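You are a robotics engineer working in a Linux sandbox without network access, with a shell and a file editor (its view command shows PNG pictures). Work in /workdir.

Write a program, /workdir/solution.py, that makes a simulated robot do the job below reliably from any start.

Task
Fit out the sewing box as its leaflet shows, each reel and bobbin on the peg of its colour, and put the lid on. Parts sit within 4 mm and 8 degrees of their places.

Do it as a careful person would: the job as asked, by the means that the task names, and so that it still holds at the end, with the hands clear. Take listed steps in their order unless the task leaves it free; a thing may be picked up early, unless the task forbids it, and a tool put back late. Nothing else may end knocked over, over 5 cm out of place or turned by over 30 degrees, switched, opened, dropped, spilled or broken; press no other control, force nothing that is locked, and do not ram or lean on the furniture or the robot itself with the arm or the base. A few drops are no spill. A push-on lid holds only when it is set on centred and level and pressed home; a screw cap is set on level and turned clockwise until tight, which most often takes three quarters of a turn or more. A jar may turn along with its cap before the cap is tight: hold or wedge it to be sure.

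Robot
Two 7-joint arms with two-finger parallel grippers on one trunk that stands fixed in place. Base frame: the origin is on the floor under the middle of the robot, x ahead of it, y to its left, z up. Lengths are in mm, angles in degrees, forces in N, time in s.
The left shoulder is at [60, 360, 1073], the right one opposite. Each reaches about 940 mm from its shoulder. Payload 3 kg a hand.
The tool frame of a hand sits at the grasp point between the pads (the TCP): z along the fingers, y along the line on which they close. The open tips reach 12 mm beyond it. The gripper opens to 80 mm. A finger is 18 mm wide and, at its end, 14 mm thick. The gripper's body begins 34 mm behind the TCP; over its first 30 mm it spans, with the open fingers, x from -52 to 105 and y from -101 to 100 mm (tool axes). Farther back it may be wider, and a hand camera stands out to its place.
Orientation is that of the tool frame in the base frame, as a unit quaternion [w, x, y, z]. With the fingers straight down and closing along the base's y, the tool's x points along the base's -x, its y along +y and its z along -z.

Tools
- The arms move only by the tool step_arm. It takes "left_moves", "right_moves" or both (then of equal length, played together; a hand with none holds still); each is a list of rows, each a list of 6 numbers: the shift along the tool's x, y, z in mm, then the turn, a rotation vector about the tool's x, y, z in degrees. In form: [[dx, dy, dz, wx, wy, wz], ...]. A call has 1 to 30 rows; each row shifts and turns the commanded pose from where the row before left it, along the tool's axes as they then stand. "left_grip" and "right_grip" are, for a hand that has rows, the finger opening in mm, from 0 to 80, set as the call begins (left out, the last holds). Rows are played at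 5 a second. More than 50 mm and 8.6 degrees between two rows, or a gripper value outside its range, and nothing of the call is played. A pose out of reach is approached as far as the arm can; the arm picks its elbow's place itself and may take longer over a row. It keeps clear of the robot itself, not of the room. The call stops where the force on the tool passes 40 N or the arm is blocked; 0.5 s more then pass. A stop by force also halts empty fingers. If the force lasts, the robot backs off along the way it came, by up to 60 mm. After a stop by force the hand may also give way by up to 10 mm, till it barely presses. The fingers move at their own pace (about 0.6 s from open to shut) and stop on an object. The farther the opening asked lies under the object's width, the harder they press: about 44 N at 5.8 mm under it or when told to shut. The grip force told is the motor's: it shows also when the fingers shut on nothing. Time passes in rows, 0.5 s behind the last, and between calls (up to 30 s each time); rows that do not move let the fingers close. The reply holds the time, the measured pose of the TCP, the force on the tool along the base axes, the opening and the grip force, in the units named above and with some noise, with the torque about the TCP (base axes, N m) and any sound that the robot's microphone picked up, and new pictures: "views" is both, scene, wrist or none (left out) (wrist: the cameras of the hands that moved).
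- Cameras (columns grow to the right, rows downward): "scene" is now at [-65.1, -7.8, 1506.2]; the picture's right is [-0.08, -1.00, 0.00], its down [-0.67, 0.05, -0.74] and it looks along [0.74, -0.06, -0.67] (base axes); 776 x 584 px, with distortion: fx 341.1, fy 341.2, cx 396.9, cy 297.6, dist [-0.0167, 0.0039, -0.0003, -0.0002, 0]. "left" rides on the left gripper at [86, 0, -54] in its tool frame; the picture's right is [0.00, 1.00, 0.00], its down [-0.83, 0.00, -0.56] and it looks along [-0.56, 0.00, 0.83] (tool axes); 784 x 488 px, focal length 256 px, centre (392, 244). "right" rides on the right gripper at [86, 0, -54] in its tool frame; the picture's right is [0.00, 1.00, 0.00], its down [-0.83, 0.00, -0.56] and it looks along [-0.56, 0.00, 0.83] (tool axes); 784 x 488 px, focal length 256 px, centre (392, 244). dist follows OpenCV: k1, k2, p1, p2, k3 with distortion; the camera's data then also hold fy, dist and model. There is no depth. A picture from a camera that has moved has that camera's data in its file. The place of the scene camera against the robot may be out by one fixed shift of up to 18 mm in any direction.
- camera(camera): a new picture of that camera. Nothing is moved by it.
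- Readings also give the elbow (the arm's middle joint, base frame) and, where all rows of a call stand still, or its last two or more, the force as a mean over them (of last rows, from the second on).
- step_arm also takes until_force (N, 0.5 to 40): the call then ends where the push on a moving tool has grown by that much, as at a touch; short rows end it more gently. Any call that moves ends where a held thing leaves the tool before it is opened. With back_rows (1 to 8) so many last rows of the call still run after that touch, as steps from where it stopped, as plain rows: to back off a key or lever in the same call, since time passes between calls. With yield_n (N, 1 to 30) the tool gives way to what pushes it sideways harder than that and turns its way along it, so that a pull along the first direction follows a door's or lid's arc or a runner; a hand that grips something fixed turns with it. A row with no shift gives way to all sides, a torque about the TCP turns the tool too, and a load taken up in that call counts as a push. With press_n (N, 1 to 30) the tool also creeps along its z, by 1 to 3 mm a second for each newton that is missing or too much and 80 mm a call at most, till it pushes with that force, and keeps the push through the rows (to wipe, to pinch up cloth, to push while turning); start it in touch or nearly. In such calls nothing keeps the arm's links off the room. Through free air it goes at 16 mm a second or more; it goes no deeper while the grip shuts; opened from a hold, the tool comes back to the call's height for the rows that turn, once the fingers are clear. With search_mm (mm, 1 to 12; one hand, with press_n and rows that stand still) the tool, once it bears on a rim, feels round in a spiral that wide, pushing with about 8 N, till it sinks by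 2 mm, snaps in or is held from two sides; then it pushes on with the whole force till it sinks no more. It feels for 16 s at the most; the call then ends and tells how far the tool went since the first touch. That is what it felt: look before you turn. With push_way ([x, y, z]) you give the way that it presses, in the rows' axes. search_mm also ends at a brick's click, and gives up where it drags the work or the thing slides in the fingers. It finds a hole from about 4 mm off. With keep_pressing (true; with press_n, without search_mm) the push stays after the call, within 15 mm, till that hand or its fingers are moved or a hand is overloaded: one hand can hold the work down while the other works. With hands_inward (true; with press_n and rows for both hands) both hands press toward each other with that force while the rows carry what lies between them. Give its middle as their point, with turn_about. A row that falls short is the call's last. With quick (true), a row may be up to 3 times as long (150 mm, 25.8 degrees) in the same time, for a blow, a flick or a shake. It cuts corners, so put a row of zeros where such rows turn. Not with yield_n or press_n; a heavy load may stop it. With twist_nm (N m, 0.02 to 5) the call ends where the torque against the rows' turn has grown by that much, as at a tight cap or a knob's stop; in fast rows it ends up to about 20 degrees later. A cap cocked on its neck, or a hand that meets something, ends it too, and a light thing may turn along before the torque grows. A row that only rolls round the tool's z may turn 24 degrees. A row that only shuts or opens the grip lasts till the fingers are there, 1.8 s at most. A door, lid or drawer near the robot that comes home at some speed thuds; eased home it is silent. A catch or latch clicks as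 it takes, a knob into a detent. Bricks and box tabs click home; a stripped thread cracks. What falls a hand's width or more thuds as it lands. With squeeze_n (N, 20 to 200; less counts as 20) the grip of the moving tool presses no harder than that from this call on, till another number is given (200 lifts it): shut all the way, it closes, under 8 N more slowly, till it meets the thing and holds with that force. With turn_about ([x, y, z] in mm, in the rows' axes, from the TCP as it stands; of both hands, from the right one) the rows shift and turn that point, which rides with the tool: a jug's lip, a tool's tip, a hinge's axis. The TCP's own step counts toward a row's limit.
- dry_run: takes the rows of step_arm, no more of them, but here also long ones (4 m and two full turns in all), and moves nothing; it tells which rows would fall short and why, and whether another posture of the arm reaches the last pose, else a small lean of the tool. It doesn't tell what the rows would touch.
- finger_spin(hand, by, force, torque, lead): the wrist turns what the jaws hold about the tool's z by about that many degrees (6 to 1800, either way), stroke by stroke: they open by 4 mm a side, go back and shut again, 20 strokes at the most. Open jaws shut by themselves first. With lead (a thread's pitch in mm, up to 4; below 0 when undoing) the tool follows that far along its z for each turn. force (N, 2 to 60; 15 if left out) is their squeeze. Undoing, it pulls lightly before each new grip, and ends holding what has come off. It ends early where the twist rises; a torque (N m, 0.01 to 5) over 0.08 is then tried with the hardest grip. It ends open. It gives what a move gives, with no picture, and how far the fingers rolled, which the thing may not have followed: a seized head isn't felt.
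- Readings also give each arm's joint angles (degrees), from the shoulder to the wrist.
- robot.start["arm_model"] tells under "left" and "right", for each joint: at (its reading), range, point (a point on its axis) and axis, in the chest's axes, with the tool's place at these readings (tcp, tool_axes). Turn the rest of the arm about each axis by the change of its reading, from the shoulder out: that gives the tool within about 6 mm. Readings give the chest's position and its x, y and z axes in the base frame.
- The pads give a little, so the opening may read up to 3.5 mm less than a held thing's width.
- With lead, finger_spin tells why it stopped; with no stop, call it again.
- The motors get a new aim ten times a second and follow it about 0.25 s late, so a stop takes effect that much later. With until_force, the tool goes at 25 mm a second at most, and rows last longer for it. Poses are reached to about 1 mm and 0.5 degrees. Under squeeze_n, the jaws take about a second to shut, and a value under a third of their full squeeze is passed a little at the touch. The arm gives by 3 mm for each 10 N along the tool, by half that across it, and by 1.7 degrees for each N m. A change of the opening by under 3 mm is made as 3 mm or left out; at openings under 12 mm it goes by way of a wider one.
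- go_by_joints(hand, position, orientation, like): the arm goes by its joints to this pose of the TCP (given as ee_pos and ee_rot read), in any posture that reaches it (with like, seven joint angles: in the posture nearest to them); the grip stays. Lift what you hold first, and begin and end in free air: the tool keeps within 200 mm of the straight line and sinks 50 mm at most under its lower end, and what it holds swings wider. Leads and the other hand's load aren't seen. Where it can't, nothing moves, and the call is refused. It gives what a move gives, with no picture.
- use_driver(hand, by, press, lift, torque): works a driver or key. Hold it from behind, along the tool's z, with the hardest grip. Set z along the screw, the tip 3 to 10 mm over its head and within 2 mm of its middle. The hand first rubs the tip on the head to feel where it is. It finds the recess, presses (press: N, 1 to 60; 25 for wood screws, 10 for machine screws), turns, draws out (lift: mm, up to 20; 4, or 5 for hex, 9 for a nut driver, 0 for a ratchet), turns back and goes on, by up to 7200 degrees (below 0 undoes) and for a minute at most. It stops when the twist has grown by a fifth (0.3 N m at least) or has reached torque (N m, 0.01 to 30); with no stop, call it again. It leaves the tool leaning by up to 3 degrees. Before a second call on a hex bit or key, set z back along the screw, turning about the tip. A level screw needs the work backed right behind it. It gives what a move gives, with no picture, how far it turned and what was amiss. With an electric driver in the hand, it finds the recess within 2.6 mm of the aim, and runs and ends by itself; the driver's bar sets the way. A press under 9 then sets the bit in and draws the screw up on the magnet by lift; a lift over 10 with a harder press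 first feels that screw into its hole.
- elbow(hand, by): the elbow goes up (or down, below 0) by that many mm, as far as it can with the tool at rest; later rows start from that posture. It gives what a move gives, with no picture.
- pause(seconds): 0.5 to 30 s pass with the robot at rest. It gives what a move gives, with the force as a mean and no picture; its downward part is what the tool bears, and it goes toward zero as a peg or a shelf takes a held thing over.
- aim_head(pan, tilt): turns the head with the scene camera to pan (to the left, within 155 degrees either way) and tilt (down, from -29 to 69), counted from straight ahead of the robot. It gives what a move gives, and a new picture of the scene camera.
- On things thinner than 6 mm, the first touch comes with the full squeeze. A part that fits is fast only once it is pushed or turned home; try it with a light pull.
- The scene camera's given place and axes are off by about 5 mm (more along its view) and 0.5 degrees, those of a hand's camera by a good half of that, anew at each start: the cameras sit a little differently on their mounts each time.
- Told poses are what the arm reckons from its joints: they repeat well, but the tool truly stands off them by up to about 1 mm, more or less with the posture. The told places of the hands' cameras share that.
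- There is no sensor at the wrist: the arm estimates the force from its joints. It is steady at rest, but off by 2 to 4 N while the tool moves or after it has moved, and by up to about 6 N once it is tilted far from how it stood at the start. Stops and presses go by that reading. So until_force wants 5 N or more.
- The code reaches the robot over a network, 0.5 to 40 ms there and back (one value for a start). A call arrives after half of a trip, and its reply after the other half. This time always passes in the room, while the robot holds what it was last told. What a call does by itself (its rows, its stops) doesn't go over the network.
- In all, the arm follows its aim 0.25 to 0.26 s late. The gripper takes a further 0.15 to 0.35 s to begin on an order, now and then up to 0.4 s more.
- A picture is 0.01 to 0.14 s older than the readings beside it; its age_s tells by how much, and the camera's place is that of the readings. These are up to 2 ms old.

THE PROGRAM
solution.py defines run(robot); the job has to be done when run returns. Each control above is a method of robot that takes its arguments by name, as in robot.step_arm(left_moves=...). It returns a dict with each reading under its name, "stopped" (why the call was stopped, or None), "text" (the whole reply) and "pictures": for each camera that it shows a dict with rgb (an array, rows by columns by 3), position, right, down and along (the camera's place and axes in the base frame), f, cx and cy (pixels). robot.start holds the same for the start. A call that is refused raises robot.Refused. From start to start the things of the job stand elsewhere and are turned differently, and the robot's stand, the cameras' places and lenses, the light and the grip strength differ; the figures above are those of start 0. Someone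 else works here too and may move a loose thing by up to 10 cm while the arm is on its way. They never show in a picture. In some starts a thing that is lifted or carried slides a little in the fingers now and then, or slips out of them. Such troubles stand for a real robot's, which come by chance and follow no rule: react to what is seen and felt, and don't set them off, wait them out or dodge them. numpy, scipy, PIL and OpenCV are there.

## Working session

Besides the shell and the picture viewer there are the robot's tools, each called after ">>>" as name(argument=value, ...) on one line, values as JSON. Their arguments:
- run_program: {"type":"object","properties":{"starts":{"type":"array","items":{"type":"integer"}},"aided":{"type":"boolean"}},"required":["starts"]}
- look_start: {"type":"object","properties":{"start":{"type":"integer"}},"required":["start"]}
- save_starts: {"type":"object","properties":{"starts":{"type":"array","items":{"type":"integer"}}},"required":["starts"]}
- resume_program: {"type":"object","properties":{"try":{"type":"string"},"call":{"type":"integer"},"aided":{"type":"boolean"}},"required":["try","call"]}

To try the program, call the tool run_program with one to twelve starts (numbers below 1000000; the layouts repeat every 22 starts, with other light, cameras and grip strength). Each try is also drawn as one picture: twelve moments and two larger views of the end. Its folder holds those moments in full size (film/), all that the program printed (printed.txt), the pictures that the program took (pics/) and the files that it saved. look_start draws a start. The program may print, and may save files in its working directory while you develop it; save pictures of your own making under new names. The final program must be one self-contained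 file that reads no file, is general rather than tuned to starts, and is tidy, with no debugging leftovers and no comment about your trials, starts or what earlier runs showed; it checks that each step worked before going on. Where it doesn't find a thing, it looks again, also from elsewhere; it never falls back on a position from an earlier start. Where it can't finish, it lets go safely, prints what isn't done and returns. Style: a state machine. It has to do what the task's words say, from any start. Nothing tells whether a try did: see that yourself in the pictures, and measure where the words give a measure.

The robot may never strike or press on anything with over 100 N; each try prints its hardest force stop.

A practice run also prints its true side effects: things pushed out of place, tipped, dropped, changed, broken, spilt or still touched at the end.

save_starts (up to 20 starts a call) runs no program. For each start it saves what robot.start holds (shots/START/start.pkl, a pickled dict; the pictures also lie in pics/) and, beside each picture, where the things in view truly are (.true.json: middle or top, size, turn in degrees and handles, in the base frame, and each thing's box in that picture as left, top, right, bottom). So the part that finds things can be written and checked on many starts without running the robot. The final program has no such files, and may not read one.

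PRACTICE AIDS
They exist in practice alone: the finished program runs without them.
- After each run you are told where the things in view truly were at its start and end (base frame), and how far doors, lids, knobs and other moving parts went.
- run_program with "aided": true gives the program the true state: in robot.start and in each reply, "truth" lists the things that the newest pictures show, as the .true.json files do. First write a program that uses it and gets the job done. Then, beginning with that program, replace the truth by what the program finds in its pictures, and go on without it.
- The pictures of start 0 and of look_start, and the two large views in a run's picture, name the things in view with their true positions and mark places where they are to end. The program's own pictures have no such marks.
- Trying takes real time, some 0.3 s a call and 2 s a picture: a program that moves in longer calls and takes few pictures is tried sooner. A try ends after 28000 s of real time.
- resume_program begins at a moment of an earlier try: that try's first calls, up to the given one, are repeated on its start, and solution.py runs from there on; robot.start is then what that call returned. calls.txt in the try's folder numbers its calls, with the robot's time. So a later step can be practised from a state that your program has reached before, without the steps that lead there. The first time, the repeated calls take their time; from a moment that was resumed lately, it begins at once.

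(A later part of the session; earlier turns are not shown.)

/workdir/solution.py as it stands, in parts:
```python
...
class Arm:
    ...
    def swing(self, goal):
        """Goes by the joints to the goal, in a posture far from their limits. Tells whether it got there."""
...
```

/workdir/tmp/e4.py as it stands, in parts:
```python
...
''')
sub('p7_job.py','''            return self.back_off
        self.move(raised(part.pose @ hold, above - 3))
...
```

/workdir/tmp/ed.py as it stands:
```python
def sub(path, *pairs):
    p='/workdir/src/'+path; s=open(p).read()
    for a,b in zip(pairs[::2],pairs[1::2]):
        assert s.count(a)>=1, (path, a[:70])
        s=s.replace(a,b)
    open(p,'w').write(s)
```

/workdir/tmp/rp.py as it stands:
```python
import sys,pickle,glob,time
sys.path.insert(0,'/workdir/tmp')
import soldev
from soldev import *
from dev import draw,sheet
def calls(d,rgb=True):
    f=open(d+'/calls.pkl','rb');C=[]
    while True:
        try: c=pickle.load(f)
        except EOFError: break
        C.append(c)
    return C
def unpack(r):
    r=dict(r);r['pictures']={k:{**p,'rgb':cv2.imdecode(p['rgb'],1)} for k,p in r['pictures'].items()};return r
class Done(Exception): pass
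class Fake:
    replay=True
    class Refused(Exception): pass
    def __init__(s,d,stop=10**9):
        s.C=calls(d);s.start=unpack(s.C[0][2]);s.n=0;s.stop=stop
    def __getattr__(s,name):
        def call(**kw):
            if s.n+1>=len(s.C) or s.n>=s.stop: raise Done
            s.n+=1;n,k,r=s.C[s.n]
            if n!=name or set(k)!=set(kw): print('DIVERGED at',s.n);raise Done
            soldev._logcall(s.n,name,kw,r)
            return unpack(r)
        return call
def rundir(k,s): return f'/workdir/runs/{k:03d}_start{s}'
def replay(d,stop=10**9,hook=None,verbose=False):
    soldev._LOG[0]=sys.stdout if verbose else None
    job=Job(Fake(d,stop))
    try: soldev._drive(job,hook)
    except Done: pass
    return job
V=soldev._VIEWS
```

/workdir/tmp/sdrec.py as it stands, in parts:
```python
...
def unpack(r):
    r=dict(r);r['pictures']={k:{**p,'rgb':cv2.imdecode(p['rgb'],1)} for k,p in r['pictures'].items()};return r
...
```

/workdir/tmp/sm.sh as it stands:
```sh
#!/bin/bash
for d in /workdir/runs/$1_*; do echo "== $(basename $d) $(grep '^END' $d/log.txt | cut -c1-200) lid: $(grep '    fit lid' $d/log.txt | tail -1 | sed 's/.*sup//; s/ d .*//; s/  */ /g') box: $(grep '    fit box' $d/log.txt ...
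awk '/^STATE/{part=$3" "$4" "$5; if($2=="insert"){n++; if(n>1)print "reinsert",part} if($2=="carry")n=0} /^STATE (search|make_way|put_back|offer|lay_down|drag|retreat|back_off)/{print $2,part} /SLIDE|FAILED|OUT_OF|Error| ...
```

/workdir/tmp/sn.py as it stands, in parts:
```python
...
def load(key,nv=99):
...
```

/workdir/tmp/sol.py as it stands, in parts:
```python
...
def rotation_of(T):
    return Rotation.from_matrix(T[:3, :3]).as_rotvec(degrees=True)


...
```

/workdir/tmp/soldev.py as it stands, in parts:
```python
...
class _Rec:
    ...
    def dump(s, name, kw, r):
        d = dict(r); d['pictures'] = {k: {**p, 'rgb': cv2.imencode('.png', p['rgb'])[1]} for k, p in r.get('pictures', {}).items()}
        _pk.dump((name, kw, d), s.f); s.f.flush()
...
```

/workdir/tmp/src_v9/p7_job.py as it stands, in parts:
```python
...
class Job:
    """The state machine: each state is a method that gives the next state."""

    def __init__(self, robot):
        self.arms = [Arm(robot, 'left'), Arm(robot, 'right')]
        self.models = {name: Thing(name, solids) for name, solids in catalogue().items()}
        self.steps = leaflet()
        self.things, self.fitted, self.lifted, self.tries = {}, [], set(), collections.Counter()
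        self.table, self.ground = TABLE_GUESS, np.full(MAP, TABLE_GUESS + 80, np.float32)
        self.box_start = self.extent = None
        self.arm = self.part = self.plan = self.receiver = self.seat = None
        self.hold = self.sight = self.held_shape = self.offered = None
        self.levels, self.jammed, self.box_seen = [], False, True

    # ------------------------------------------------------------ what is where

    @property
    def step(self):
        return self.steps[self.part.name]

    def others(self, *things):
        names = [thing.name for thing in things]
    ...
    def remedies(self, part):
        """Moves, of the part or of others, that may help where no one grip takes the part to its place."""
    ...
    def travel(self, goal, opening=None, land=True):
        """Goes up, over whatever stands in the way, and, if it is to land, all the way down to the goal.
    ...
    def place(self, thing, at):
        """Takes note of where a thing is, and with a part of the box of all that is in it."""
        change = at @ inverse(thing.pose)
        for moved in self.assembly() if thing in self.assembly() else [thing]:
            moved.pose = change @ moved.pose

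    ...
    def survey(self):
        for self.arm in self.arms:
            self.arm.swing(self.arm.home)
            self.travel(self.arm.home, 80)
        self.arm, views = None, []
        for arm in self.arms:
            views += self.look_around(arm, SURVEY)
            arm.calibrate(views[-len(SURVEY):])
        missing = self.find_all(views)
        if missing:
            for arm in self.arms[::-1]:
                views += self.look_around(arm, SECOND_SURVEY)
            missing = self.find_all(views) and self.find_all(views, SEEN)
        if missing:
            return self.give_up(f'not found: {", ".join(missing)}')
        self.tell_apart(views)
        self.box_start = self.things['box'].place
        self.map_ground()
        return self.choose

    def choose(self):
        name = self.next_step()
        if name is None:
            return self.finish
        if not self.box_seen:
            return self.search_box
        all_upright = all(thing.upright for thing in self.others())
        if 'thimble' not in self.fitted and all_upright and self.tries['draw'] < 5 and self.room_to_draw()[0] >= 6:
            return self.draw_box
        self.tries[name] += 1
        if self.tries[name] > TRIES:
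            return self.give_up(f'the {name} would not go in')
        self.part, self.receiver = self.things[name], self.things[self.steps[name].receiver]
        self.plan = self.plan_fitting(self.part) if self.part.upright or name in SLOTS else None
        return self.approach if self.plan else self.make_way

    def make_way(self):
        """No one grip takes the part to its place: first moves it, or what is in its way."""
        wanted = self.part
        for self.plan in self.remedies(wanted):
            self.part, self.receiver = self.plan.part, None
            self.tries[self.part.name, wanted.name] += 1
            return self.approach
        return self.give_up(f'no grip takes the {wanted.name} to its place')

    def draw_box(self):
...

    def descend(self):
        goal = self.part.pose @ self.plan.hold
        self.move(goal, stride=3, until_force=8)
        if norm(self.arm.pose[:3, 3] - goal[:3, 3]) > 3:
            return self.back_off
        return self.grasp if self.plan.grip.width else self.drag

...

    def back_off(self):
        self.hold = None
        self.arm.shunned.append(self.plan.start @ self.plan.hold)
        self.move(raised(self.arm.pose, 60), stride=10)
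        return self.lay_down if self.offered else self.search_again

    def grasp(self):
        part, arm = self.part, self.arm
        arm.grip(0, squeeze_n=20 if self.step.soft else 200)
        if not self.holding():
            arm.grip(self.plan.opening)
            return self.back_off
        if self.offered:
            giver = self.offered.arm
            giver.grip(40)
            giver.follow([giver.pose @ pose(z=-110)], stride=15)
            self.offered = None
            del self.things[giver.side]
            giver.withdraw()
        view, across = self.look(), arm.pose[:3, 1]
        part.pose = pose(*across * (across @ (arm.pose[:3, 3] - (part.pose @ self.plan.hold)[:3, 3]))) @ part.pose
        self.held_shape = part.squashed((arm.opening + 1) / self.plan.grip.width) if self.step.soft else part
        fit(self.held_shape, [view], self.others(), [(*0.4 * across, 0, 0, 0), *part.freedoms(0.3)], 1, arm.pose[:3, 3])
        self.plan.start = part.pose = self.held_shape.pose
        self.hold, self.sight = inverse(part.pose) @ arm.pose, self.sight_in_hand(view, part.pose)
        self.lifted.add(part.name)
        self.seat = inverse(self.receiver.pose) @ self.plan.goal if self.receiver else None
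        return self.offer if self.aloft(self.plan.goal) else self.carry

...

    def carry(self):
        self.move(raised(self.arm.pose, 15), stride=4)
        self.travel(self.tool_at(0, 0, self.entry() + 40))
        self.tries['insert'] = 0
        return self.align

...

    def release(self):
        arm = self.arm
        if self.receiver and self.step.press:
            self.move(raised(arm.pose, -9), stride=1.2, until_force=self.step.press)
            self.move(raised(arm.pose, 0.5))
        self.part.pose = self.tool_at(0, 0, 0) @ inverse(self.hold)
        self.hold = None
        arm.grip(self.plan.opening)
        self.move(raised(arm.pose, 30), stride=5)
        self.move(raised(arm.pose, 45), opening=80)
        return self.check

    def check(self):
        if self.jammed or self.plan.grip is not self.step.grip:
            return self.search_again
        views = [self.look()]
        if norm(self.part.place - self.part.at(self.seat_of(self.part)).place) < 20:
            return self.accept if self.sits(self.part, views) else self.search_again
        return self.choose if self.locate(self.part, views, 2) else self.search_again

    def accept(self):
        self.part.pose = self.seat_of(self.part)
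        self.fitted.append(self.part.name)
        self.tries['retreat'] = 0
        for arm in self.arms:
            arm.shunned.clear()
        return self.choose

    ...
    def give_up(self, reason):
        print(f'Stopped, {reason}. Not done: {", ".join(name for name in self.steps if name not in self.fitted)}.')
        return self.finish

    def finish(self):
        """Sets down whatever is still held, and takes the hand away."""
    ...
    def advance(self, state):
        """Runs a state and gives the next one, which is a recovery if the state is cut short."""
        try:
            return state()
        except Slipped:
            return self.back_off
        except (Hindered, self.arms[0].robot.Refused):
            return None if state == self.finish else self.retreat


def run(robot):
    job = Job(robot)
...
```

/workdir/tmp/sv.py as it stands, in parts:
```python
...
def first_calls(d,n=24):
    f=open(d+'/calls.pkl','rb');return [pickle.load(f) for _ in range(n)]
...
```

>>> run_program(starts=[88,89,90,91], aided=true)

```text
start 88: the program ran to its end; ended at 911 s after 475 calls; force stops 0; side effects: none; picture: runs/033_start88/film.png
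truly, at the start (base frame, mm): long divider middle [701.0, 200.0, 755.0], turned -87.0 degrees; short divider middle [633.0, 196.0, 755.0], turned -87.0 degrees; short divider middle [667.0, 198.0, 755.0], turned -87.0 degrees; peg rack middle [640.0, -37.0, 773.0], turned -89.0 degrees; cotton reel middle [835.0, -348.0, 758.0], turned 84.0 degrees; plastic bobbin middle [597.0, -234.0, 746.0], turned 128.0 degrees; cotton reel middle [698.0, -186.0, 758.0], turned 100.0 degrees; plastic bobbin middle [638.0, -382.0, 746.0], turned 62.0 degrees; cotton reel middle [717.0, -343.0, 758.0], turned 64.0 degrees; plastic bobbin middle [621.0, -188.0, 746.0], turned 79.0 degrees; cotton reel middle [688.0, -283.0, 758.0], turned 83.0 degrees; plastic bobbin middle [632.0, -330.0, 746.0], turned 64.0 degrees; brass thimble middle [811.0, -287.0, 751.0], turned 53.0 degrees; needle case middle [776.0, -358.0, 768.0], turned 65.0 degrees; felt pincushion middle [899.0, -289.0, 758.0], turned -93.0 degrees; round tape measure middle [762.0, -202.0, 750.0], turned -78.0 degrees
truly, at the end (base frame, mm): long divider middle [775.0, -12.0, 759.0], turned -90.0 degrees; short divider middle [743.0, -50.0, 759.0], turned 0.0 degrees; short divider middle [743.0, 26.0, 759.0], turned 0.0 degrees; peg rack middle [808.0, -12.0, 781.0], turned -90.0 degrees; cotton reel middle [809.0, 52.0, 780.0], turned 104.0 degrees; plastic bobbin middle [808.0, 52.0, 804.0], turned 149.0 degrees; cotton reel middle [808.0, 20.0, 780.0], turned 69.0 degrees; plastic bobbin middle [808.0, 20.0, 804.0], turned -168.0 degrees; cotton reel middle [808.0, -44.0, 780.0], turned 74.0 degrees; plastic bobbin middle [808.0, -44.0, 804.0], turned 63.0 degrees; cotton reel middle [808.0, -76.0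, 780.0], turned 104.0 degrees; plastic bobbin middle [808.0, -76.0, 804.0], turned 74.0 degrees; brass thimble middle [809.0, 85.0, 787.0], turned 63.0 degrees; needle case middle [807.0, -108.0, 780.0], turned 85.0 degrees; felt pincushion middle [737.0, 66.0, 766.0], turned -112.0 degrees; round tape measure middle [735.0, -12.0, 758.0], turned -91.0 degrees

start 89: the program ran to its end; ended at 871 s after 463 calls; force stops 0; side effects: none; picture: runs/033_start89/film.png
truly, at the start (base frame, mm): long divider middle [711.0, 246.0, 755.0], turned -87.0 degrees; short divider middle [643.0, 243.0, 755.0], turned -87.0 degrees; short divider middle [677.0, 245.0, 755.0], turned -87.0 degrees; peg rack middle [665.0, -30.0, 773.0], turned -94.0 degrees; cotton reel middle [720.0, -288.0, 758.0], turned 113.0 degrees; plastic bobbin middle [589.0, -206.0, 746.0], turned 82.0 degrees; cotton reel middle [603.0, -99.0, 758.0], turned 61.0 degrees; plastic bobbin middle [628.0, -365.0, 746.0], turned 64.0 degrees; cotton reel middle [733.0, -380.0, 758.0], turned 117.0 degrees; plastic bobbin middle [572.0, -168.0, 746.0], turned 91.0 degrees; cotton reel middle [671.0, -252.0, 758.0], turned 100.0 degrees; plastic bobbin middle [650.0, -300.0, 746.0], turned 124.0 degrees; brass thimble middle [768.0, -323.0, 751.0], turned 114.0 degrees; needle case middle [804.0, -330.0, 768.0], turned 89.0 degrees; felt pincushion middle [922.0, -319.0, 758.0], turned -121.0 degrees; round tape measure middle [765.0, -221.0, 750.0], turned -105.0 degrees
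truly, at the end (base frame, mm): long divider middle [778.0, -12.0, 759.0], turned -90.0 degrees; short divider middle [745.0, -50.0, 759.0], turned 0.0 degrees; short divider middle [745.0, 26.0, 759.0], turned 0.0 degrees; peg rack middle [810.0, -12.0, 781.0], turned -90.0 degrees; cotton reel middle [811.0, 52.0, 780.0], turned 114.0 degrees; plastic bobbin middle [810.0, 52.0, 804.0], turned 123.0 degrees; cotton reel middle [810.0, 20.0, 780.0], turned 81.0 degrees; plastic bobbin middle [810.0, 20.0, 804.0], turned -170.0 degrees; cotton reel middle [810.0, -43.0, 780.0], turned 135.0 degrees; plastic bobbin middle [810.0, -44.0, 804.0], turned 90.0 degrees; cotton reel middle [810.0, -75.0, 780.0], turned 120.0 degrees; plastic bobbin middle [810.0, -76.0, 804.0], turned 144.0 degrees; brass thimble middle [811.0, 84.0, 787.0], turned 133.0 degrees; needle case middle [809.0, -108.0, 780.0], turned 109.0 degrees; felt pincushion middle [739.0, 67.0, 766.0], turned -151.0 degrees; round tape measure middle [738.0, -12.0, 758.0], turned -89.0 degrees

start 90: the program ran to its end; ended at 870 s after 460 calls; force stops 0; side effects: none; picture: runs/033_start90/film.png
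truly, at the start (base frame, mm): long divider middle [711.0, 285.0, 755.0], turned -94.0 degrees; short divider middle [643.0, 290.0, 755.0], turned -94.0 degrees; short divider middle [677.0, 288.0, 755.0], turned -94.0 degrees; peg rack middle [637.0, 86.0, 773.0], turned -80.0 degrees; cotton reel middle [838.0, -277.0, 758.0], turned 85.0 degrees; plastic bobbin middle [667.0, -231.0, 746.0], turned 86.0 degrees; cotton reel middle [667.0, -165.0, 758.0], turned 89.0 degrees; plastic bobbin middle [657.0, -336.0, 746.0], turned 68.0 degrees; cotton reel middle [730.0, -394.0, 758.0], turned 61.0 degrees; plastic bobbin middle [689.0, -111.0, 746.0], turned 100.0 degrees; cotton reel middle [721.0, -242.0, 758.0], turned 110.0 degrees; plastic bobbin middle [597.0, -219.0, 746.0], turned 107.0 degrees; brass thimble middle [672.0, -295.0, 751.0], turned 109.0 degrees; needle case middle [787.0, -357.0, 768.0], turned 124.0 degrees; felt pincushion middle [846.0, -340.0, 758.0], turned -95.0 degrees; round tape measure middle [791.0, -179.0, 750.0], turned -85.0 degrees
truly, at the end (base frame, mm): long divider middle [777.0, -11.0, 759.0], turned 90.0 degrees; short divider middle [744.0, -49.0, 759.0], turned 0.0 degrees; short divider middle [744.0, 27.0, 759.0], turned 0.0 degrees; peg rack middle [808.0, -12.0, 781.0], turned -90.0 degrees; cotton reel middle [809.0, 52.0, 780.0], turned 104.0 degrees; plastic bobbin middle [809.0, 52.0, 804.0], turned 154.0 degrees; cotton reel middle [809.0, 20.0, 780.0], turned 109.0 degrees; plastic bobbin middle [809.0, 20.0, 804.0], turned -153.0 degrees; cotton reel middle [809.0, -44.0, 780.0], turned 81.0 degrees; plastic bobbin middle [809.0, -43.0, 804.0], turned 159.0 degrees; cotton reel middle [809.0, -75.0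, 780.0], turned 120.0 degrees; plastic bobbin middle [808.0, -76.0, 804.0], turned 106.0 degrees; brass thimble middle [809.0, 85.0, 787.0], turned 59.0 degrees; needle case middle [808.0, -108.0, 780.0], turned 143.0 degrees; felt pincushion middle [737.0, 66.0, 766.0], turned -45.0 degrees; round tape measure middle [737.0, -10.0, 758.0], turned -91.0 degrees

start 91: the program ran to its end; ended at 938 s after 500 calls; force stops 0; side effects: none; picture: runs/033_start91/film.png
truly, at the start (base frame, mm): long divider middle [672.0, 271.0, 755.0], turned -95.0 degrees; short divider middle [605.0, 277.0, 755.0], turned -95.0 degrees; short divider middle [639.0, 274.0, 755.0], turned -95.0 degrees; peg rack middle [661.0, 13.0, 773.0], turned -86.0 degrees; cotton reel middle [718.0, -293.0, 758.0], turned 62.0 degrees; plastic bobbin middle [596.0, -109.0, 746.0], turned 53.0 degrees; cotton reel middle [833.0, -253.0, 758.0], turned 91.0 degrees; plastic bobbin middle [616.0, -240.0, 746.0], turned 68.0 degrees; cotton reel middle [731.0, -368.0, 758.0], turned 95.0 degrees; plastic bobbin middle [639.0, -133.0, 746.0], turned 97.0 degrees; cotton reel middle [684.0, -219.0, 758.0], turned 114.0 degrees; plastic bobbin middle [647.0, -294.0, 746.0], turned 119.0 degrees; brass thimble middle [766.0, -270.0, 751.0], turned 79.0 degrees; needle case middle [792.0, -323.0, 768.0], turned 88.0 degrees; felt pincushion middle [915.0, -300.0, 758.0], turned -74.0 degrees; round tape measure middle [784.0, -188.0, 750.0], turned -107.0 degrees
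truly, at the end (base frame, mm): long divider middle [780.0, -7.0, 759.0], turned -90.0 degrees; short divider middle [747.0, -46.0, 759.0], turned 0.0 degrees; short divider middle [747.0, 31.0, 759.0], turned 0.0 degrees; peg rack middle [811.0, -6.0, 781.0], turned -89.0 degrees; cotton reel middle [811.0, 58.0, 780.0], turned 62.0 degrees; plastic bobbin middle [811.0, 58.0, 804.0], turned 93.0 degrees; cotton reel middle [811.0, 26.0, 780.0], turned 84.0 degrees; plastic bobbin middle [811.0, 25.0, 804.0], turned 79.0 degrees; cotton reel middle [812.0, -38.0, 780.0], turned 115.0 degrees; plastic bobbin middle [812.0, -38.0, 804.0], turned 87.0 degrees; cotton reel middle [812.0, -70.0, 780.0], turned 124.0 degrees; plastic bobbin middle [812.0, -70.0, 804.0], turned 140.0 degrees; brass thimble middle [811.0, 90.0, 787.0], turned -100.0 degrees; needle case middle [812.0, -103.0, 780.0], turned 108.0 degrees; felt pincushion middle [740.0, 71.0, 766.0], turned -104.0 degrees; round tape measure middle [740.0, -8.0, 758.0], turned -90.0 degrees
```

```bash
cd /workdir/tmp && ./sm.sh 033; n=$(grep -n "STATE approach long" ../runs/032_start86/log.txt | head -1 | cut -d: -f1); sed -n "$n,\$p" ../runs/032_start86/log.txt | cut -c1-170 | head -75
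```

```text
== 033_start88 END 18 {'draw': 2, 'green bobbin': 2} lid:  0.90 at [761.26 -12.17 771.22] box:  0.39 at [761.68 -18.91 741.53]
green bobbin #283 r 16 t562 [676.3, -145.2, 809.4]  stopped in row 5 (right hand);back_off green bobbin ;search_again green bobbin ;pincushion SLIDE [0.61 -0.38 -1.19 -0.14 -0.73 -0.] 0.45 > 0.56;button tin SLIDE [-3.47 0.05 2.57 0.03 6.45 0.01] 0.55 > 0.68;
== 033_start89 END 18 {'draw': 2} lid:  0.91 at [764.27 -13.45 771.06] box:  0.61 at [764.53 -10.85 742.06]
search_again rack ;thimble SLIDE [0.01 -0.03 -1.39 -0.02 -0. -0.] 0.84 > 0.84;
== 033_start90 END 18 {'draw': 2} lid:  0.96 at [763.21 -10.86 770.85] box:  0.52 at [764.09 -11.35 740.39]

== 033_start91 END 18 {'yellow reel': 3, 'thimble': 2} lid:  0.86 at [767. -7.9 770.87] box:  0.56 at [766.66 -7.71 739.68]
back_off yellow reel ;search_again yellow reel ;yellow reel #168 r 21 t334 [839.1, -202.1, 816.3]  stopped in row 7 (right hand);back_off yellow reel ;search_again yellow reel ;make_way thimble ;
STATE approach long divider
    plan left cost 10.1 fall 0.0 pick [-65.8  10. ] 478 place [-90.23  10.  ] 707 hold [ 0. 90. 22.] open 15 lean 0>0>0 roll 0.00 0.00 to box
  #30 r 24 {'right_grip': 80.0} t77 [648.6, -430.1, 1019.7] F [0.5, -0.5, 0.3] o 80.1  
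  #31 r 0 {'hand': 'right', 'position': [650.0, -430.0, 1020.0], 'orientation': [0.0, 0.0, 1.0, 0.0], 'like': [0.0, 15.0, 0.0, 120.0, 0.0, 55.0, 0.0]} t78 [649.6, -429.8,
  #32 l 13 {'left_grip': 15.0} t81 [628.2, 356.3, 846.8] F [-0.1, 1.2, 0.8] o 15.0  
  #33 l 1 {'views': 'wrist'} t82 [628.2, 356.4, 846.7] F [-0.2, 1.1, 0.9] o 15.0  
    fit long divider [33] sup 0.75 at [664.43 273.87 744.52] d [-0.24 -0.13  0.  ] [0.   0.   0.01]
  #34 l 4 {'until_force': 10} t85 [628.0, 356.5, 782.6] F [1.9, 0.7, 0.2] o 15.0  
  #35 l 1 {'views': 'wrist'} t86 [628.1, 356.4, 782.8] F [2.0, 0.6, 0.2] o 15.0  
    fit long divider [33, 35] sup 0.87 at [664.5  273.86 744.34] d [ 0.07 -0.01 -0.18] [0.   0.   0.02]
  #36 l 2  t87 [627.9, 355.7, 779.3] F [-0.6, 1.8, -0.2] o 15.0  
STATE descend long divider
  #37 l 6 {'until_force': 8} t89 [627.7, 355.7, 766.7] F [1.3, 1.4, 1.1] o 15.0  
STATE grasp long divider
  #38 l 6 {'squeeze_n': 200, 'left_grip': 0.0} t91 [627.9, 356.8, 766.1] F [-0.3, 0.6, 0.5] o 4.4  
  #39 l 1 {'views': 'wrist'} t92 [627.9, 356.8, 766.0] F [-0.4, 0.6, 0.4] o 4.4  
    fit long divider [39] sup 0.90 at [664.82 273.97 744.34] d [-0.29 -0.16 -0.  ] [ 0.    0.   -0.16]
    fit long divider [39] sup 0.95 at [664.83 273.8  745.  ] d [ 0.01 -0.17  0.66] [-0.31 -0.28 -0.16]
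STATE carry long divider
  #40 l 5  t93 [628.1, 356.4, 781.1] F [-0.3, -1.5, -0.7] o 4.4  
  #41 l 5  t95 [627.9, 356.7, 837.8] F [0.5, 0.2, -0.1] o 4.4  
  #42 l 19  t99 [809.0, 81.1, 863.1] F [-0.8, 0.4, -0.3] o 4.4  
  #43 l 2 {'until_force': 12} t101 [809.0, 81.4, 839.0] F [-1.0, 0.9, 0.1] o 4.4  
STATE align long divider
  #44 l 2 {'until_force': 10} t102 [808.2, 81.5, 839.3] F [-1.2, 0.6, 1.0] o 4.4  
  #45 l 1 {'views': 'wrist'} t103 [808.2, 81.4, 839.1] F [-1.2, 0.6, 0.9] o 4.4  
    fit box [45] sup 0.64 at [793.38 -10.71 741.34] d [-0.99 -0.57 -0.95] [0.   0.   0.14]
    fit box [45] sup 0.64 at [793.43  -9.4  741.43] d [-0.94  0.75 -0.86] [0.   0.   0.18]
  #46 l 5 {'until_force': 10} t106 [807.8, 80.3, 805.8] F [-0.8, 0.0, 0.9] o 4.4  
  #47 l 1 {'views': 'wrist'} t107 [807.9, 80.3, 805.9] F [-0.9, 0.0, 0.7] o 4.4  
    fit box [45, 47] sup 0.63 at [793.39 -11.15 741.06] d [ 0.01 -0.43 -1.07] [0.   0.   0.03]
    fit box [45, 47] sup 0.69 at [793.43  -9.3  741.04] d [ 0.05  1.42 -1.08] [0.   0.   0.04]
STATE insert long divider
  #48 l 2 {'until_force': 10} t109 [806.9, 79.4, 801.2] F [0.0, -0.5, 2.5] o 4.4  
  #49 l 12 {'until_force': 8} t112 [807.2, 79.5, 788.8] F [-3.5, 2.0, 5.3] o 4.4  
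  #50 l 8 {'until_force': 8} t113 [807.2, 79.8, 787.0] F [0.1, 1.5, -0.7] o 4.4 STOP stopped in row 4 (left hand): the force on the tool changed  
  #51 l 8  t116 [806.8, 79.2, 806.5] F [-0.1, 1.0, 0.5] o 4.4  
STATE align long divider
  #52 l 5 {'until_force': 10} t118 [807.1, 79.3, 837.4] F [0.3, 0.5, 0.1] o 4.4  
  #53 l 1 {'views': 'wrist'} t118 [807.2, 79.3, 837.3] F [0.2, 0.6, 0.0] o 4.4  
    fit box [53] sup 0.63 at [793.91 -11.05 740.83] d [ 0.52  0.1  -0.9 ] [ 0.    0.   -0.31]
    fit box [53] sup 0.63 at [793.9  -11.05 740.83] d [ 0.52  0.09 -0.9 ] [ 0.    0.   -0.31]
  #54 l 5 {'until_force': 10} t122 [808.4, 78.8, 805.8] F [0.0, 1.6, 0.5] o 4.4  
  #55 l 1 {'views': 'wrist'} t122 [808.3, 78.8, 805.6] F [0.1, 1.6, 0.6] o 4.4  
    fit box [53, 55] sup 0.67 at [794.03  -9.64 740.9 ] d [ 0.12  1.41 -0.44] [0.   0.   0.06]
STATE insert long divider
  #56 l 2 {'until_force': 10} t123 [808.2, 79.9, 801.2] F [-1.2, 0.1, 0.4] o 4.4  
  #57 l 12 {'until_force': 8} t126 [807.9, 79.5, 789.3] F [-2.2, 1.6, 3.8] o 4.4  
  #58 l 8 {'until_force': 8} t128 [807.6, 79.4, 787.9] F [-0.8, -0.2, 0.4] o 4.4 STOP stopped in row 4 (left hand): the force on the tool changed  
  #59 l 7  t130 [807.9, 79.2, 805.8] F [0.0, 1.1, 0.3] o 4.4  
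STATE align long divider
  #60 l 5 {'until_force': 10} t132 [808.7, 81.2, 837.6] F [-1.4, 1.6, 0.6] o 4.4  
  #61 l 1 {'views': 'wrist'} t132 [808.7, 81.3, 837.4] F [-1.3, 1.6, 0.6] o 4.4  
    fit box [61] sup 0.63 at [794.23 -11.17 741.16] d [ 0.21 -1.53 -0.03] [ 0.    0.   -0.29]
    fit box [61] sup 0.63 at [794.23 -11.17 741.16] d [ 0.21 -1.53 -0.04] [ 0.   0.  -0.3]
  #62 l 5 {'until_force': 10} t136 [808.9, 79.2, 805.0] F [0.6, -0.2, 1.4] o 4.4  
  #63 l 1 {'views': 'wrist'} t136 [809.1, 79.4, 805.5] F [0.5, 0.0, 1.5] o 4.4  
    fit box [61, 63] sup 0.68 at [794.34  -9.74 741.1 ] d [ 0.1   1.43 -0.06] [0.   0.   0.06]
STATE insert long divider
  #64 l 2 {'until_force': 10} t137 [808.9, 82.2, 800.9] F [0.0, 0.1, 0.2] o 4.4  
  #65 l 12 {'until_force': 8} t140 [808.6, 80.9, 789.2] F [-1.0, -2.1, 4.6] o 4.4  
  #66 l 8 {'until_force': 8} t142 [808.8, 81.0, 787.6] F [-1.4, -1.0, 1.7] o 4.4 STOP stopped in row 3 (left hand): the force on the tool changed  
  #67 l 8  t144 [809.2, 81.3, 806.7] F [-0.3, 1.7, 3.0] o 4.4  
STATE align long divider
  #68 l 5 {'until_force': 10} t146 [809.1, 81.5, 838.6] F [0.6, -0.7, 1.9] o 4.4  
  #69 l 1 {'views': 'wrist'} t146 [809.1, 81.5, 838.5] F [0.6, -0.5, 1.9] o 4.4  
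    fit box [69] sup 0.66 at [794.75  -8.6  741.22] d [0.42 1.14 0.09] [ 0.   0.  -0.1]
  #70 l 5 {'until_force': 10} t150 [809.2, 81.9, 806.6] F [1.0, 0.9, 1.5] o 4.4  
  #71 l 1 {'views': 'wrist'} t150 [809.2, 81.9, 806.7] F [1.0, 0.9, 1.5] o 4.4  
    fit box [69, 71] sup 0.68 at [794.91  -7.29 741.19] d [0.16 1.31 0.02] [0.   0.   0.04]
STATE insert long divider
  #72 l 2 {'until_force': 10} t152 [810.9, 83.1, 801.3] F [0.5, 1.0, 0.6] o 4.4  
  #73 l 12 {'until_force': 8} t154 [811.3, 82.8, 790.9] F [-1.6, 0.5, 6.8] o 4.4  
  #74 l 9 {'until_force': 8} t156 [812.0, 82.7, 790.8] F [0.5, 0.2, 2.4] o 4.4 STOP stopped in row 3 (left hand): the force on the tool changed  
  #75 l 7  t158 [810.8, 83.9, 805.9] F [-0.6, 0.1, 0.2] o 4.4  
```

```bash
cd /workdir/tmp && export OMP_NUM_THREADS=1 OPENBLAS_NUM_THREADS=1 && python - <<'E'
from ed import sub
sub('p7_job.py','''    """The state machine: each state is a method that gives the next state."""
''','''    """The state machine: each state is a method that gives the next state.

    After the survey, each part of the leaflet goes through
        choose > approach > descend > grasp > carry > align > insert > release > check > accept
    till none is left to choose, and the job comes to its finish. The ways round are:
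        draw_box                    the box stands too far off
        make_way, drag, offer       the part lies badly, or something is in its way
        put_back, lay_down          the part does not go in, or cannot be handed over
        back_off, search_again      the part has been moved, has slipped or is not seated
        search_box                  the box has been moved
        retreat                     the arm has met something
    """
''','''        for self.arm in self.arms:
            self.arm.swing(self.arm.home)
            self.travel(self.arm.home, 80)
''','''        """Finds all things of the job, with a second round of looks if any is missing."""
        for arm in self.arms:
            self.arm = arm
            arm.swing(arm.home)
            self.travel(arm.home, 80)
''','''    def choose(self):
''','''    def choose(self):
        """Takes up the next step of the leaflet, and picks a hand and a grip for it."""
''','''        for self.plan in self.remedies(wanted):
            self.part, self.receiver = self.plan.part, None
            self.tries[self.part.name, wanted.name] += 1
            return self.approach
        return self.give_up(f'no grip takes the {wanted.name} to its place')
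''','''        self.plan = next(self.remedies(wanted), None)
        if not self.plan:
            return self.give_up(f'no grip takes the {wanted.name} to its place')
        self.part, self.receiver = self.plan.part, None
        self.tries[self.part.name, wanted.name] += 1
        return self.approach
''','''    def descend(self):
''','''    def descend(self):
        """Goes the last of the way to the part by feel."""
''','''    def back_off(self):
''','''    def back_off(self):
        """The hand is empty: lifts it clear."""
''','''    def grasp(self):
''','''    def grasp(self):
        """Shuts the fingers, makes sure that they hold the part, and looks how it lies in them."""
''','''    def carry(self):
''','''    def carry(self):
        """Lifts the part and takes it to well over its place."""
''','''    def release(self):
''','''    def release(self):
        """Presses the part home if it needs that, lets go and rises."""
''','''    def check(self):
''','''    def check(self):
        """Looks whether the part is where it was meant to go."""
''','''    def accept(self):
''','''    def accept(self):
        """The part is seen at its place: the step is done."""
''','''            return None if state == self.finish else self.retreat
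''','''            return None if state == self.finish else self.retreat
        except Exception as error:
            return None if state == self.finish else self.give_up(f'{state.__name__} failed with {error!r}')
''')
E
cat build.sh; sed -n 1,200p devtail.py | grep -n "advance" ; ./build.sh && ./build.sh final && cd .. && wc solution.py && awk 'length>120' solution.py | wc -l && python -m pyflakes solution.py 2>&1 | head; grep -n "print\|open(\|truth\|pickle\|start [0-9]" solution.py; python -c "
import solution,pickle,glob
f=sorted(glob.glob('shots/*/start.pkl'))[0]
class R: start=pickle.load(open(f,'rb'))
j=solution.Job(R);print(list(j.steps))"
```

```text
#!/bin/bash
cd /workdir; cat src/p[0-9]_*.py > tmp/sol.py; cat tmp/sol.py tmp/devtail.py > tmp/soldev.py
[ "$1" = dev ] && sed "s/^_CFG = {}/_CFG = dict($2)/" tmp/soldev.py > solution.py
[ "$1" = final ] && cp tmp/sol.py solution.py
python -m py_compile tmp/soldev.py
85:        state = job.advance(state)
  2002  12396 102984 solution.py
0
python3.13: No module named pyflakes
1970:        print(f'Stopped, {reason}. Not done: {", ".join(name for name in self.steps if name not in self.fitted)}.')
['long divider', 'first short divider', 'second short divider', 'rack', 'red reel', 'yellow reel', 'green reel', 'blue reel', 'red bobbin', 'yellow bobbin', 'green bobbin', 'blue bobbin', 'needle case', 'thimble', 'pincushion', 'tape measure', 'button tin', 'lid']
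```

>>> run_program(starts=[92,93,94,95])

```text
start 92: the program ran to its end; ended at 1048 s after 538 calls; force stops 0; side effects: none; picture: runs/034_start92/film.png
truly, at the start (base frame, mm): long divider middle [696.0, 258.0, 755.0], turned -83.0 degrees; short divider middle [629.0, 249.0, 755.0], turned -83.0 degrees; short divider middle [663.0, 254.0, 755.0], turned -83.0 degrees; peg rack middle [610.0, -34.0, 773.0], turned -100.0 degrees; cotton reel middle [721.0, -304.0, 758.0], turned 58.0 degrees; plastic bobbin middle [590.0, -190.0, 746.0], turned 67.0 degrees; cotton reel middle [682.0, -78.0, 758.0], turned 110.0 degrees; plastic bobbin middle [695.0, -362.0, 746.0], turned 88.0 degrees; cotton reel middle [752.0, -387.0, 758.0], turned 108.0 degrees; plastic bobbin middle [748.0, -231.0, 746.0], turned 79.0 degrees; cotton reel middle [701.0, -248.0, 758.0], turned 67.0 degrees; plastic bobbin middle [643.0, -299.0, 746.0], turned 73.0 degrees; brass thimble middle [683.0, -177.0, 751.0], turned 118.0 degrees; needle case middle [805.0, -329.0, 768.0], turned 112.0 degrees; felt pincushion middle [921.0, -298.0, 758.0], turned -87.0 degrees; round tape measure middle [823.0, -205.0, 750.0], turned -110.0 degrees
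truly, at the end (base frame, mm): long divider middle [778.0, -10.0, 759.0], turned -90.0 degrees; short divider middle [745.0, -49.0, 759.0], turned 1.0 degrees; short divider middle [745.0, 28.0, 759.0], turned 1.0 degrees; peg rack middle [810.0, -10.0, 781.0], turned -90.0 degrees; cotton reel middle [810.0, 54.0, 780.0], turned 48.0 degrees; plastic bobbin middle [809.0, 54.0, 804.0], turned 12.0 degrees; cotton reel middle [810.0, 22.0, 780.0], turned 40.0 degrees; plastic bobbin middle [810.0, 22.0, 804.0], turned -136.0 degrees; cotton reel middle [810.0, -41.0, 780.0], turned 129.0 degrees; plastic bobbin middle [810.0, -42.0, 804.0], turned 79.0 degrees; cotton reel middle [810.0, -73.0, 780.0], turned 87.0 degrees; plastic bobbin middle [810.0, -74.0, 804.0], turned 93.0 degrees; brass thimble middle [809.0, 85.0, 787.0], turned 121.0 degrees; needle case middle [810.0, -106.0, 780.0], turned 132.0 degrees; felt pincushion middle [737.0, 66.0, 766.0], turned -107.0 degrees; round tape measure middle [739.0, -10.0, 758.0], turned -92.0 degrees

start 93: the program ran to its end; ended at 883 s after 472 calls; force stops 0; side effects: none; picture: runs/034_start93/film.png
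truly, at the start (base frame, mm): long divider middle [679.0, 250.0, 755.0], turned -82.0 degrees; short divider middle [611.0, 241.0, 755.0], turned -82.0 degrees; short divider middle [645.0, 245.0, 755.0], turned -82.0 degrees; peg rack middle [620.0, 6.0, 773.0], turned -88.0 degrees; cotton reel middle [745.0, -343.0, 758.0], turned 91.0 degrees; plastic bobbin middle [614.0, -247.0, 746.0], turned 88.0 degrees; cotton reel middle [674.0, -116.0, 758.0], turned 91.0 degrees; plastic bobbin middle [617.0, -356.0, 746.0], turned 104.0 degrees; cotton reel middle [716.0, -298.0, 758.0], turned 101.0 degrees; plastic bobbin middle [629.0, -192.0, 746.0], turned 99.0 degrees; cotton reel middle [699.0, -205.0, 758.0], turned 69.0 degrees; plastic bobbin middle [663.0, -267.0, 746.0], turned 104.0 degrees; brass thimble middle [772.0, -301.0, 751.0], turned 95.0 degrees; needle case middle [826.0, -355.0, 768.0], turned 65.0 degrees; felt pincushion middle [848.0, -291.0, 758.0], turned -101.0 degrees; round tape measure middle [781.0, -208.0, 750.0], turned -81.0 degrees
truly, at the end (base frame, mm): long divider middle [777.0, -10.0, 759.0], turned -90.0 degrees; short divider middle [744.0, -48.0, 759.0], turned 0.0 degrees; short divider middle [745.0, 28.0, 759.0], turned 0.0 degrees; peg rack middle [809.0, -10.0, 781.0], turned -90.0 degrees; cotton reel middle [809.0, 54.0, 780.0], turned 91.0 degrees; plastic bobbin middle [810.0, 54.0, 804.0], turned 138.0 degrees; cotton reel middle [809.0, 22.0, 780.0], turned -19.0 degrees; plastic bobbin middle [810.0, 22.0, 804.0], turned -116.0 degrees; cotton reel middle [809.0, -42.0, 780.0], turned 121.0 degrees; plastic bobbin middle [809.0, -42.0, 804.0], turned 108.0 degrees; cotton reel middle [809.0, -73.0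, 780.0], turned 78.0 degrees; plastic bobbin middle [809.0, -74.0, 804.0], turned 124.0 degrees; brass thimble middle [809.0, 86.0, 787.0], turned 114.0 degrees; needle case middle [809.0, -106.0, 780.0], turned 84.0 degrees; felt pincushion middle [739.0, 69.0, 766.0], turned -51.0 degrees; round tape measure middle [738.0, -10.0, 758.0], turned -89.0 degrees

start 94: the program ran to its end; ended at 1082 s after 560 calls; force stops 0; side effects: none; picture: runs/034_start94/film.png
truly, at the start (base frame, mm): long divider middle [697.0, 272.0, 755.0], turned -81.0 degrees; short divider middle [630.0, 261.0, 755.0], turned -81.0 degrees; short divider middle [663.0, 267.0, 755.0], turned -81.0 degrees; peg rack middle [678.0, -27.0, 773.0], turned -80.0 degrees; cotton reel middle [698.0, -293.0, 758.0], turned 81.0 degrees; plastic bobbin middle [593.0, -261.0, 746.0], turned 115.0 degrees; cotton reel middle [576.0, -82.0, 758.0], turned 87.0 degrees; plastic bobbin middle [727.0, -402.0, 746.0], turned 85.0 degrees; cotton reel middle [702.0, -348.0, 758.0], turned 102.0 degrees; plastic bobbin middle [653.0, -202.0, 746.0], turned 120.0 degrees; cotton reel middle [608.0, -136.0, 758.0], turned 102.0 degrees; plastic bobbin middle [768.0, -371.0, 746.0], turned 68.0 degrees; brass thimble middle [712.0, -218.0, 751.0], turned 65.0 degrees; needle case middle [784.0, -327.0, 768.0], turned 54.0 degrees; felt pincushion middle [904.0, -327.0, 758.0], turned -102.0 degrees; round tape measure middle [773.0, -187.0, 750.0], turned -110.0 degrees
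truly, at the end (base frame, mm): long divider middle [777.0, -10.0, 759.0], turned -91.0 degrees; short divider middle [744.0, -48.0, 759.0], turned -1.0 degrees; short divider middle [745.0, 29.0, 759.0], turned -1.0 degrees; peg rack middle [809.0, -11.0, 781.0], turned -91.0 degrees; cotton reel middle [811.0, 53.0, 780.0], turned 80.0 degrees; plastic bobbin middle [811.0, 53.0, 804.0], turned 105.0 degrees; cotton reel middle [810.0, 21.0, 780.0], turned 106.0 degrees; plastic bobbin middle [810.0, 21.0, 804.0], turned -110.0 degrees; cotton reel middle [809.0, -42.0, 780.0], turned 120.0 degrees; plastic bobbin middle [809.0, -42.0, 804.0], turned 119.0 degrees; cotton reel middle [809.0, -75.0, 780.0], turned 103.0 degrees; plastic bobbin middle [809.0, -75.0, 804.0], turned 97.0 degrees; brass thimble middle [810.0, 86.0, 787.0], turned 73.0 degrees; needle case middle [808.0, -106.0, 780.0], turned 73.0 degrees; felt pincushion middle [739.0, 68.0, 766.0], turned -132.0 degrees; round tape measure middle [737.0, -9.0, 758.0], turned -93.0 degrees

start 95: the program ran to its end; ended at 929 s after 493 calls; force stops 0; side effects: none; picture: runs/034_start95/film.png
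truly, at the start (base frame, mm): long divider middle [714.0, 262.0, 755.0], turned -93.0 degrees; short divider middle [646.0, 266.0, 755.0], turned -93.0 degrees; short divider middle [680.0, 264.0, 755.0], turned -93.0 degrees; peg rack middle [667.0, 33.0, 773.0], turned -91.0 degrees; cotton reel middle [707.0, -288.0, 758.0], turned 105.0 degrees; plastic bobbin middle [653.0, -231.0, 746.0], turned 59.0 degrees; cotton reel middle [576.0, -94.0, 758.0], turned 81.0 degrees; plastic bobbin middle [652.0, -347.0, 746.0], turned 127.0 degrees; cotton reel middle [704.0, -382.0, 758.0], turned 52.0 degrees; plastic bobbin middle [607.0, -182.0, 746.0], turned 120.0 degrees; cotton reel middle [698.0, -217.0, 758.0], turned 92.0 degrees; plastic bobbin middle [603.0, -297.0, 746.0], turned 56.0 degrees; brass thimble middle [775.0, -283.0, 751.0], turned 75.0 degrees; needle case middle [805.0, -357.0, 768.0], turned 82.0 degrees; felt pincushion middle [885.0, -284.0, 758.0], turned -126.0 degrees; round tape measure middle [779.0, -200.0, 750.0], turned -78.0 degrees
truly, at the end (base frame, mm): long divider middle [781.0, -8.0, 759.0], turned -90.0 degrees; short divider middle [748.0, -47.0, 759.0], turned 0.0 degrees; short divider middle [748.0, 30.0, 759.0], turned 0.0 degrees; peg rack middle [812.0, -9.0, 781.0], turned -90.0 degrees; cotton reel middle [813.0, 56.0, 780.0], turned 104.0 degrees; plastic bobbin middle [812.0, 55.0, 804.0], turned 118.0 degrees; cotton reel middle [813.0, 23.0, 780.0], turned 101.0 degrees; plastic bobbin middle [812.0, 23.0, 804.0], turned -115.0 degrees; cotton reel middle [811.0, -41.0, 780.0], turned 71.0 degrees; plastic bobbin middle [812.0, -41.0, 804.0], turned 120.0 degrees; cotton reel middle [811.0, -72.0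, 780.0], turned 104.0 degrees; plastic bobbin middle [811.0, -73.0, 804.0], turned 75.0 degrees; brass thimble middle [813.0, 87.0, 787.0], turned 96.0 degrees; needle case middle [811.0, -105.0, 780.0], turned 152.0 degrees; felt pincushion middle [741.0, 69.0, 766.0], turned -126.0 degrees; round tape measure middle [740.0, -8.0, 758.0], turned -88.0 degrees
```

```bash
cd /workdir/runs && for d in 034_*; do echo "$d printed: [$(cat $d/printed.txt)] pics $(ls $d/pics/*.png | wc -l) last: $(ls $d/pics/*.png | tail -8 | xargs -n1 basename | tr '\n' ' ')"; done; head -c 900 034_start92/calls.txt; echo; tail -n 5 034_start92/calls.txt | cut -c1-400; cat 034_start92/pics/$(ls 034_start92/pics | grep json | tail -1); ls 034_start92/film; grep -c "left the tool" 034_*/calls.txt
```

```text
034_start92 printed: [] pics 152 last: 556_right.png 564_right.png 568_left.png 570_left.png 574_left.png 580_left.png 582_left.png 592_left.png 
034_start93 printed: [] pics 127 last: 487_right.png 495_right.png 499_left.png 501_left.png 505_left.png 511_left.png 514_left.png 523_left.png 
034_start94 printed: [] pics 154 last: 579_right.png 586_right.png 590_left.png 592_left.png 596_left.png 602_left.png 604_left.png 614_left.png 
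034_start95 printed: [] pics 135 last: 509_right.png 516_right.png 520_left.png 523_left.png 527_left.png 533_left.png 535_left.png 544_left.png 
1 2.3 s go_by_joints
2 4.0 s step_arm
3 5.8 s go_by_joints
4 6.8 s step_arm
5 9.4 s step_arm
6 10.1 s step_arm
7 12.2 s step_arm
8 13.0 s step_arm
9 15.7 s step_arm
10 16.4 s step_arm
11 20.0 s step_arm
12 20.7 s step_arm
13 25.4 s step_arm
14 26.1 s go_by_joints
15 28.4 s step_arm
16 29.1 s step_arm
17 31.3 s step_arm
18 32.0 s step_arm
19 34.8 s step_arm
20 35.5 s step_arm
21 39.0 s step_arm
22 39.7 s step_arm
23 56.9 s step_arm
24 57.6 s step_arm
25 61.2 s step_arm
26 64.1 s step_arm
27 65.0 s step_arm
28 66.6 s step_arm
29 67.3 s step_arm
30 72.8 s step_arm
31 73.5 s go_by_joints
32 77.4 s step_arm
33 78.1 s step_arm
34 81.5 s step_arm
35 82.2 s step_arm
36 83.2 s step_arm
37 84.7 s step_arm
38 86.8 s step_arm
39 87.5 s step_arm
40 89.1 s step_arm
41 91.1 s step_arm
42 94.8 s step_arm
43 96.3 s step_arm
44 97.3 s step_arm
45 98.0 s step_arm
46 100.1 s step_arm
47 100.8 s step_arm
48 
534 1037.9 s step_arm
535 1039.8 s step_arm
536 1041.5 s step_arm
537 1042.2 s step_arm
538 1047.9 s step_arm
{"position": [701.9, 61.6, 950.2], "right": [0.7614, 0.6482, -0.0015], "down": [0.4668, -0.5466, 0.6951], "along": [0.4498, -0.53, -0.7189], "f": 255.9, "cx": 392.0, "cy": 244.0, "age_s": 0.094}00_0s.png
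01_39s.png
02_89s.png
03_128s.png
04_186s.png
05_265s.png
06_331s.png
07_455s.png
08_632s.png
09_787s.png
10_930s.png
11_1048s.png
034_start92/calls.txt:0
034_start93/calls.txt:0
034_start94/calls.txt:0
034_start95/calls.txt:0
```

```bash
cd /workdir/tmp && export OMP_NUM_THREADS=1 OPENBLAS_NUM_THREADS=1 && python - <<'E'
from sv import *
for d in sorted(glob.glob('/workdir/runs/03[23]*')):
    st=unpack(first_calls(d,1)[0][2])
    class R: start=st
    j=Job(R);print(d[-11:],[ (np.round(a.told_mount[:3,3],1).tolist(),np.round(rotation_of(a.told_mount),1).tolist()) for a in j.arms])
pickle.dump(j.arms[0].told_mount,open('mount.pkl','wb'))
E
```

```text
032_start84 [([87.4, 0.2, -54.4], [-26.8, -26.9, 87.1]), ([86.5, -0.2, -53.7], [-26.8, -26.8, 87.2])]
032_start85 [([85.0, 0.9, -54.3], [-26.8, -26.8, 87.3]), ([86.0, 0.2, -53.6], [-26.8, -26.8, 87.3])]
032_start86 [([85.6, 1.1, -54.3], [-26.8, -26.9, 87.1]), ([86.1, 0.3, -53.6], [-26.7, -26.8, 87.0])]
032_start87 [([85.1, -1.0, -54.5], [-26.8, -26.8, 87.1]), ([85.9, 0.1, -53.7], [-26.9, -26.9, 87.1])]
033_start88 [([86.8, -0.7, -54.4], [-26.8, -26.8, 87.2]), ([86.1, -0.1, -53.5], [-26.8, -26.8, 87.2])]
033_start89 [([86.6, 0.9, -54.7], [-26.8, -26.7, 87.1]), ([86.6, 0.2, -53.5], [-26.8, -26.8, 87.2])]
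033_start90 [([85.9, -1.4, -54.4], [-26.9, -26.9, 87.2]), ([85.7, -0.3, -53.5], [-26.9, -26.9, 87.2])]
033_start91 [([85.0, 0.8, -54.7], [-26.8, -26.8, 87.1]), ([85.9, 0.4, -53.5], [-26.8, -26.9, 87.1])]
```

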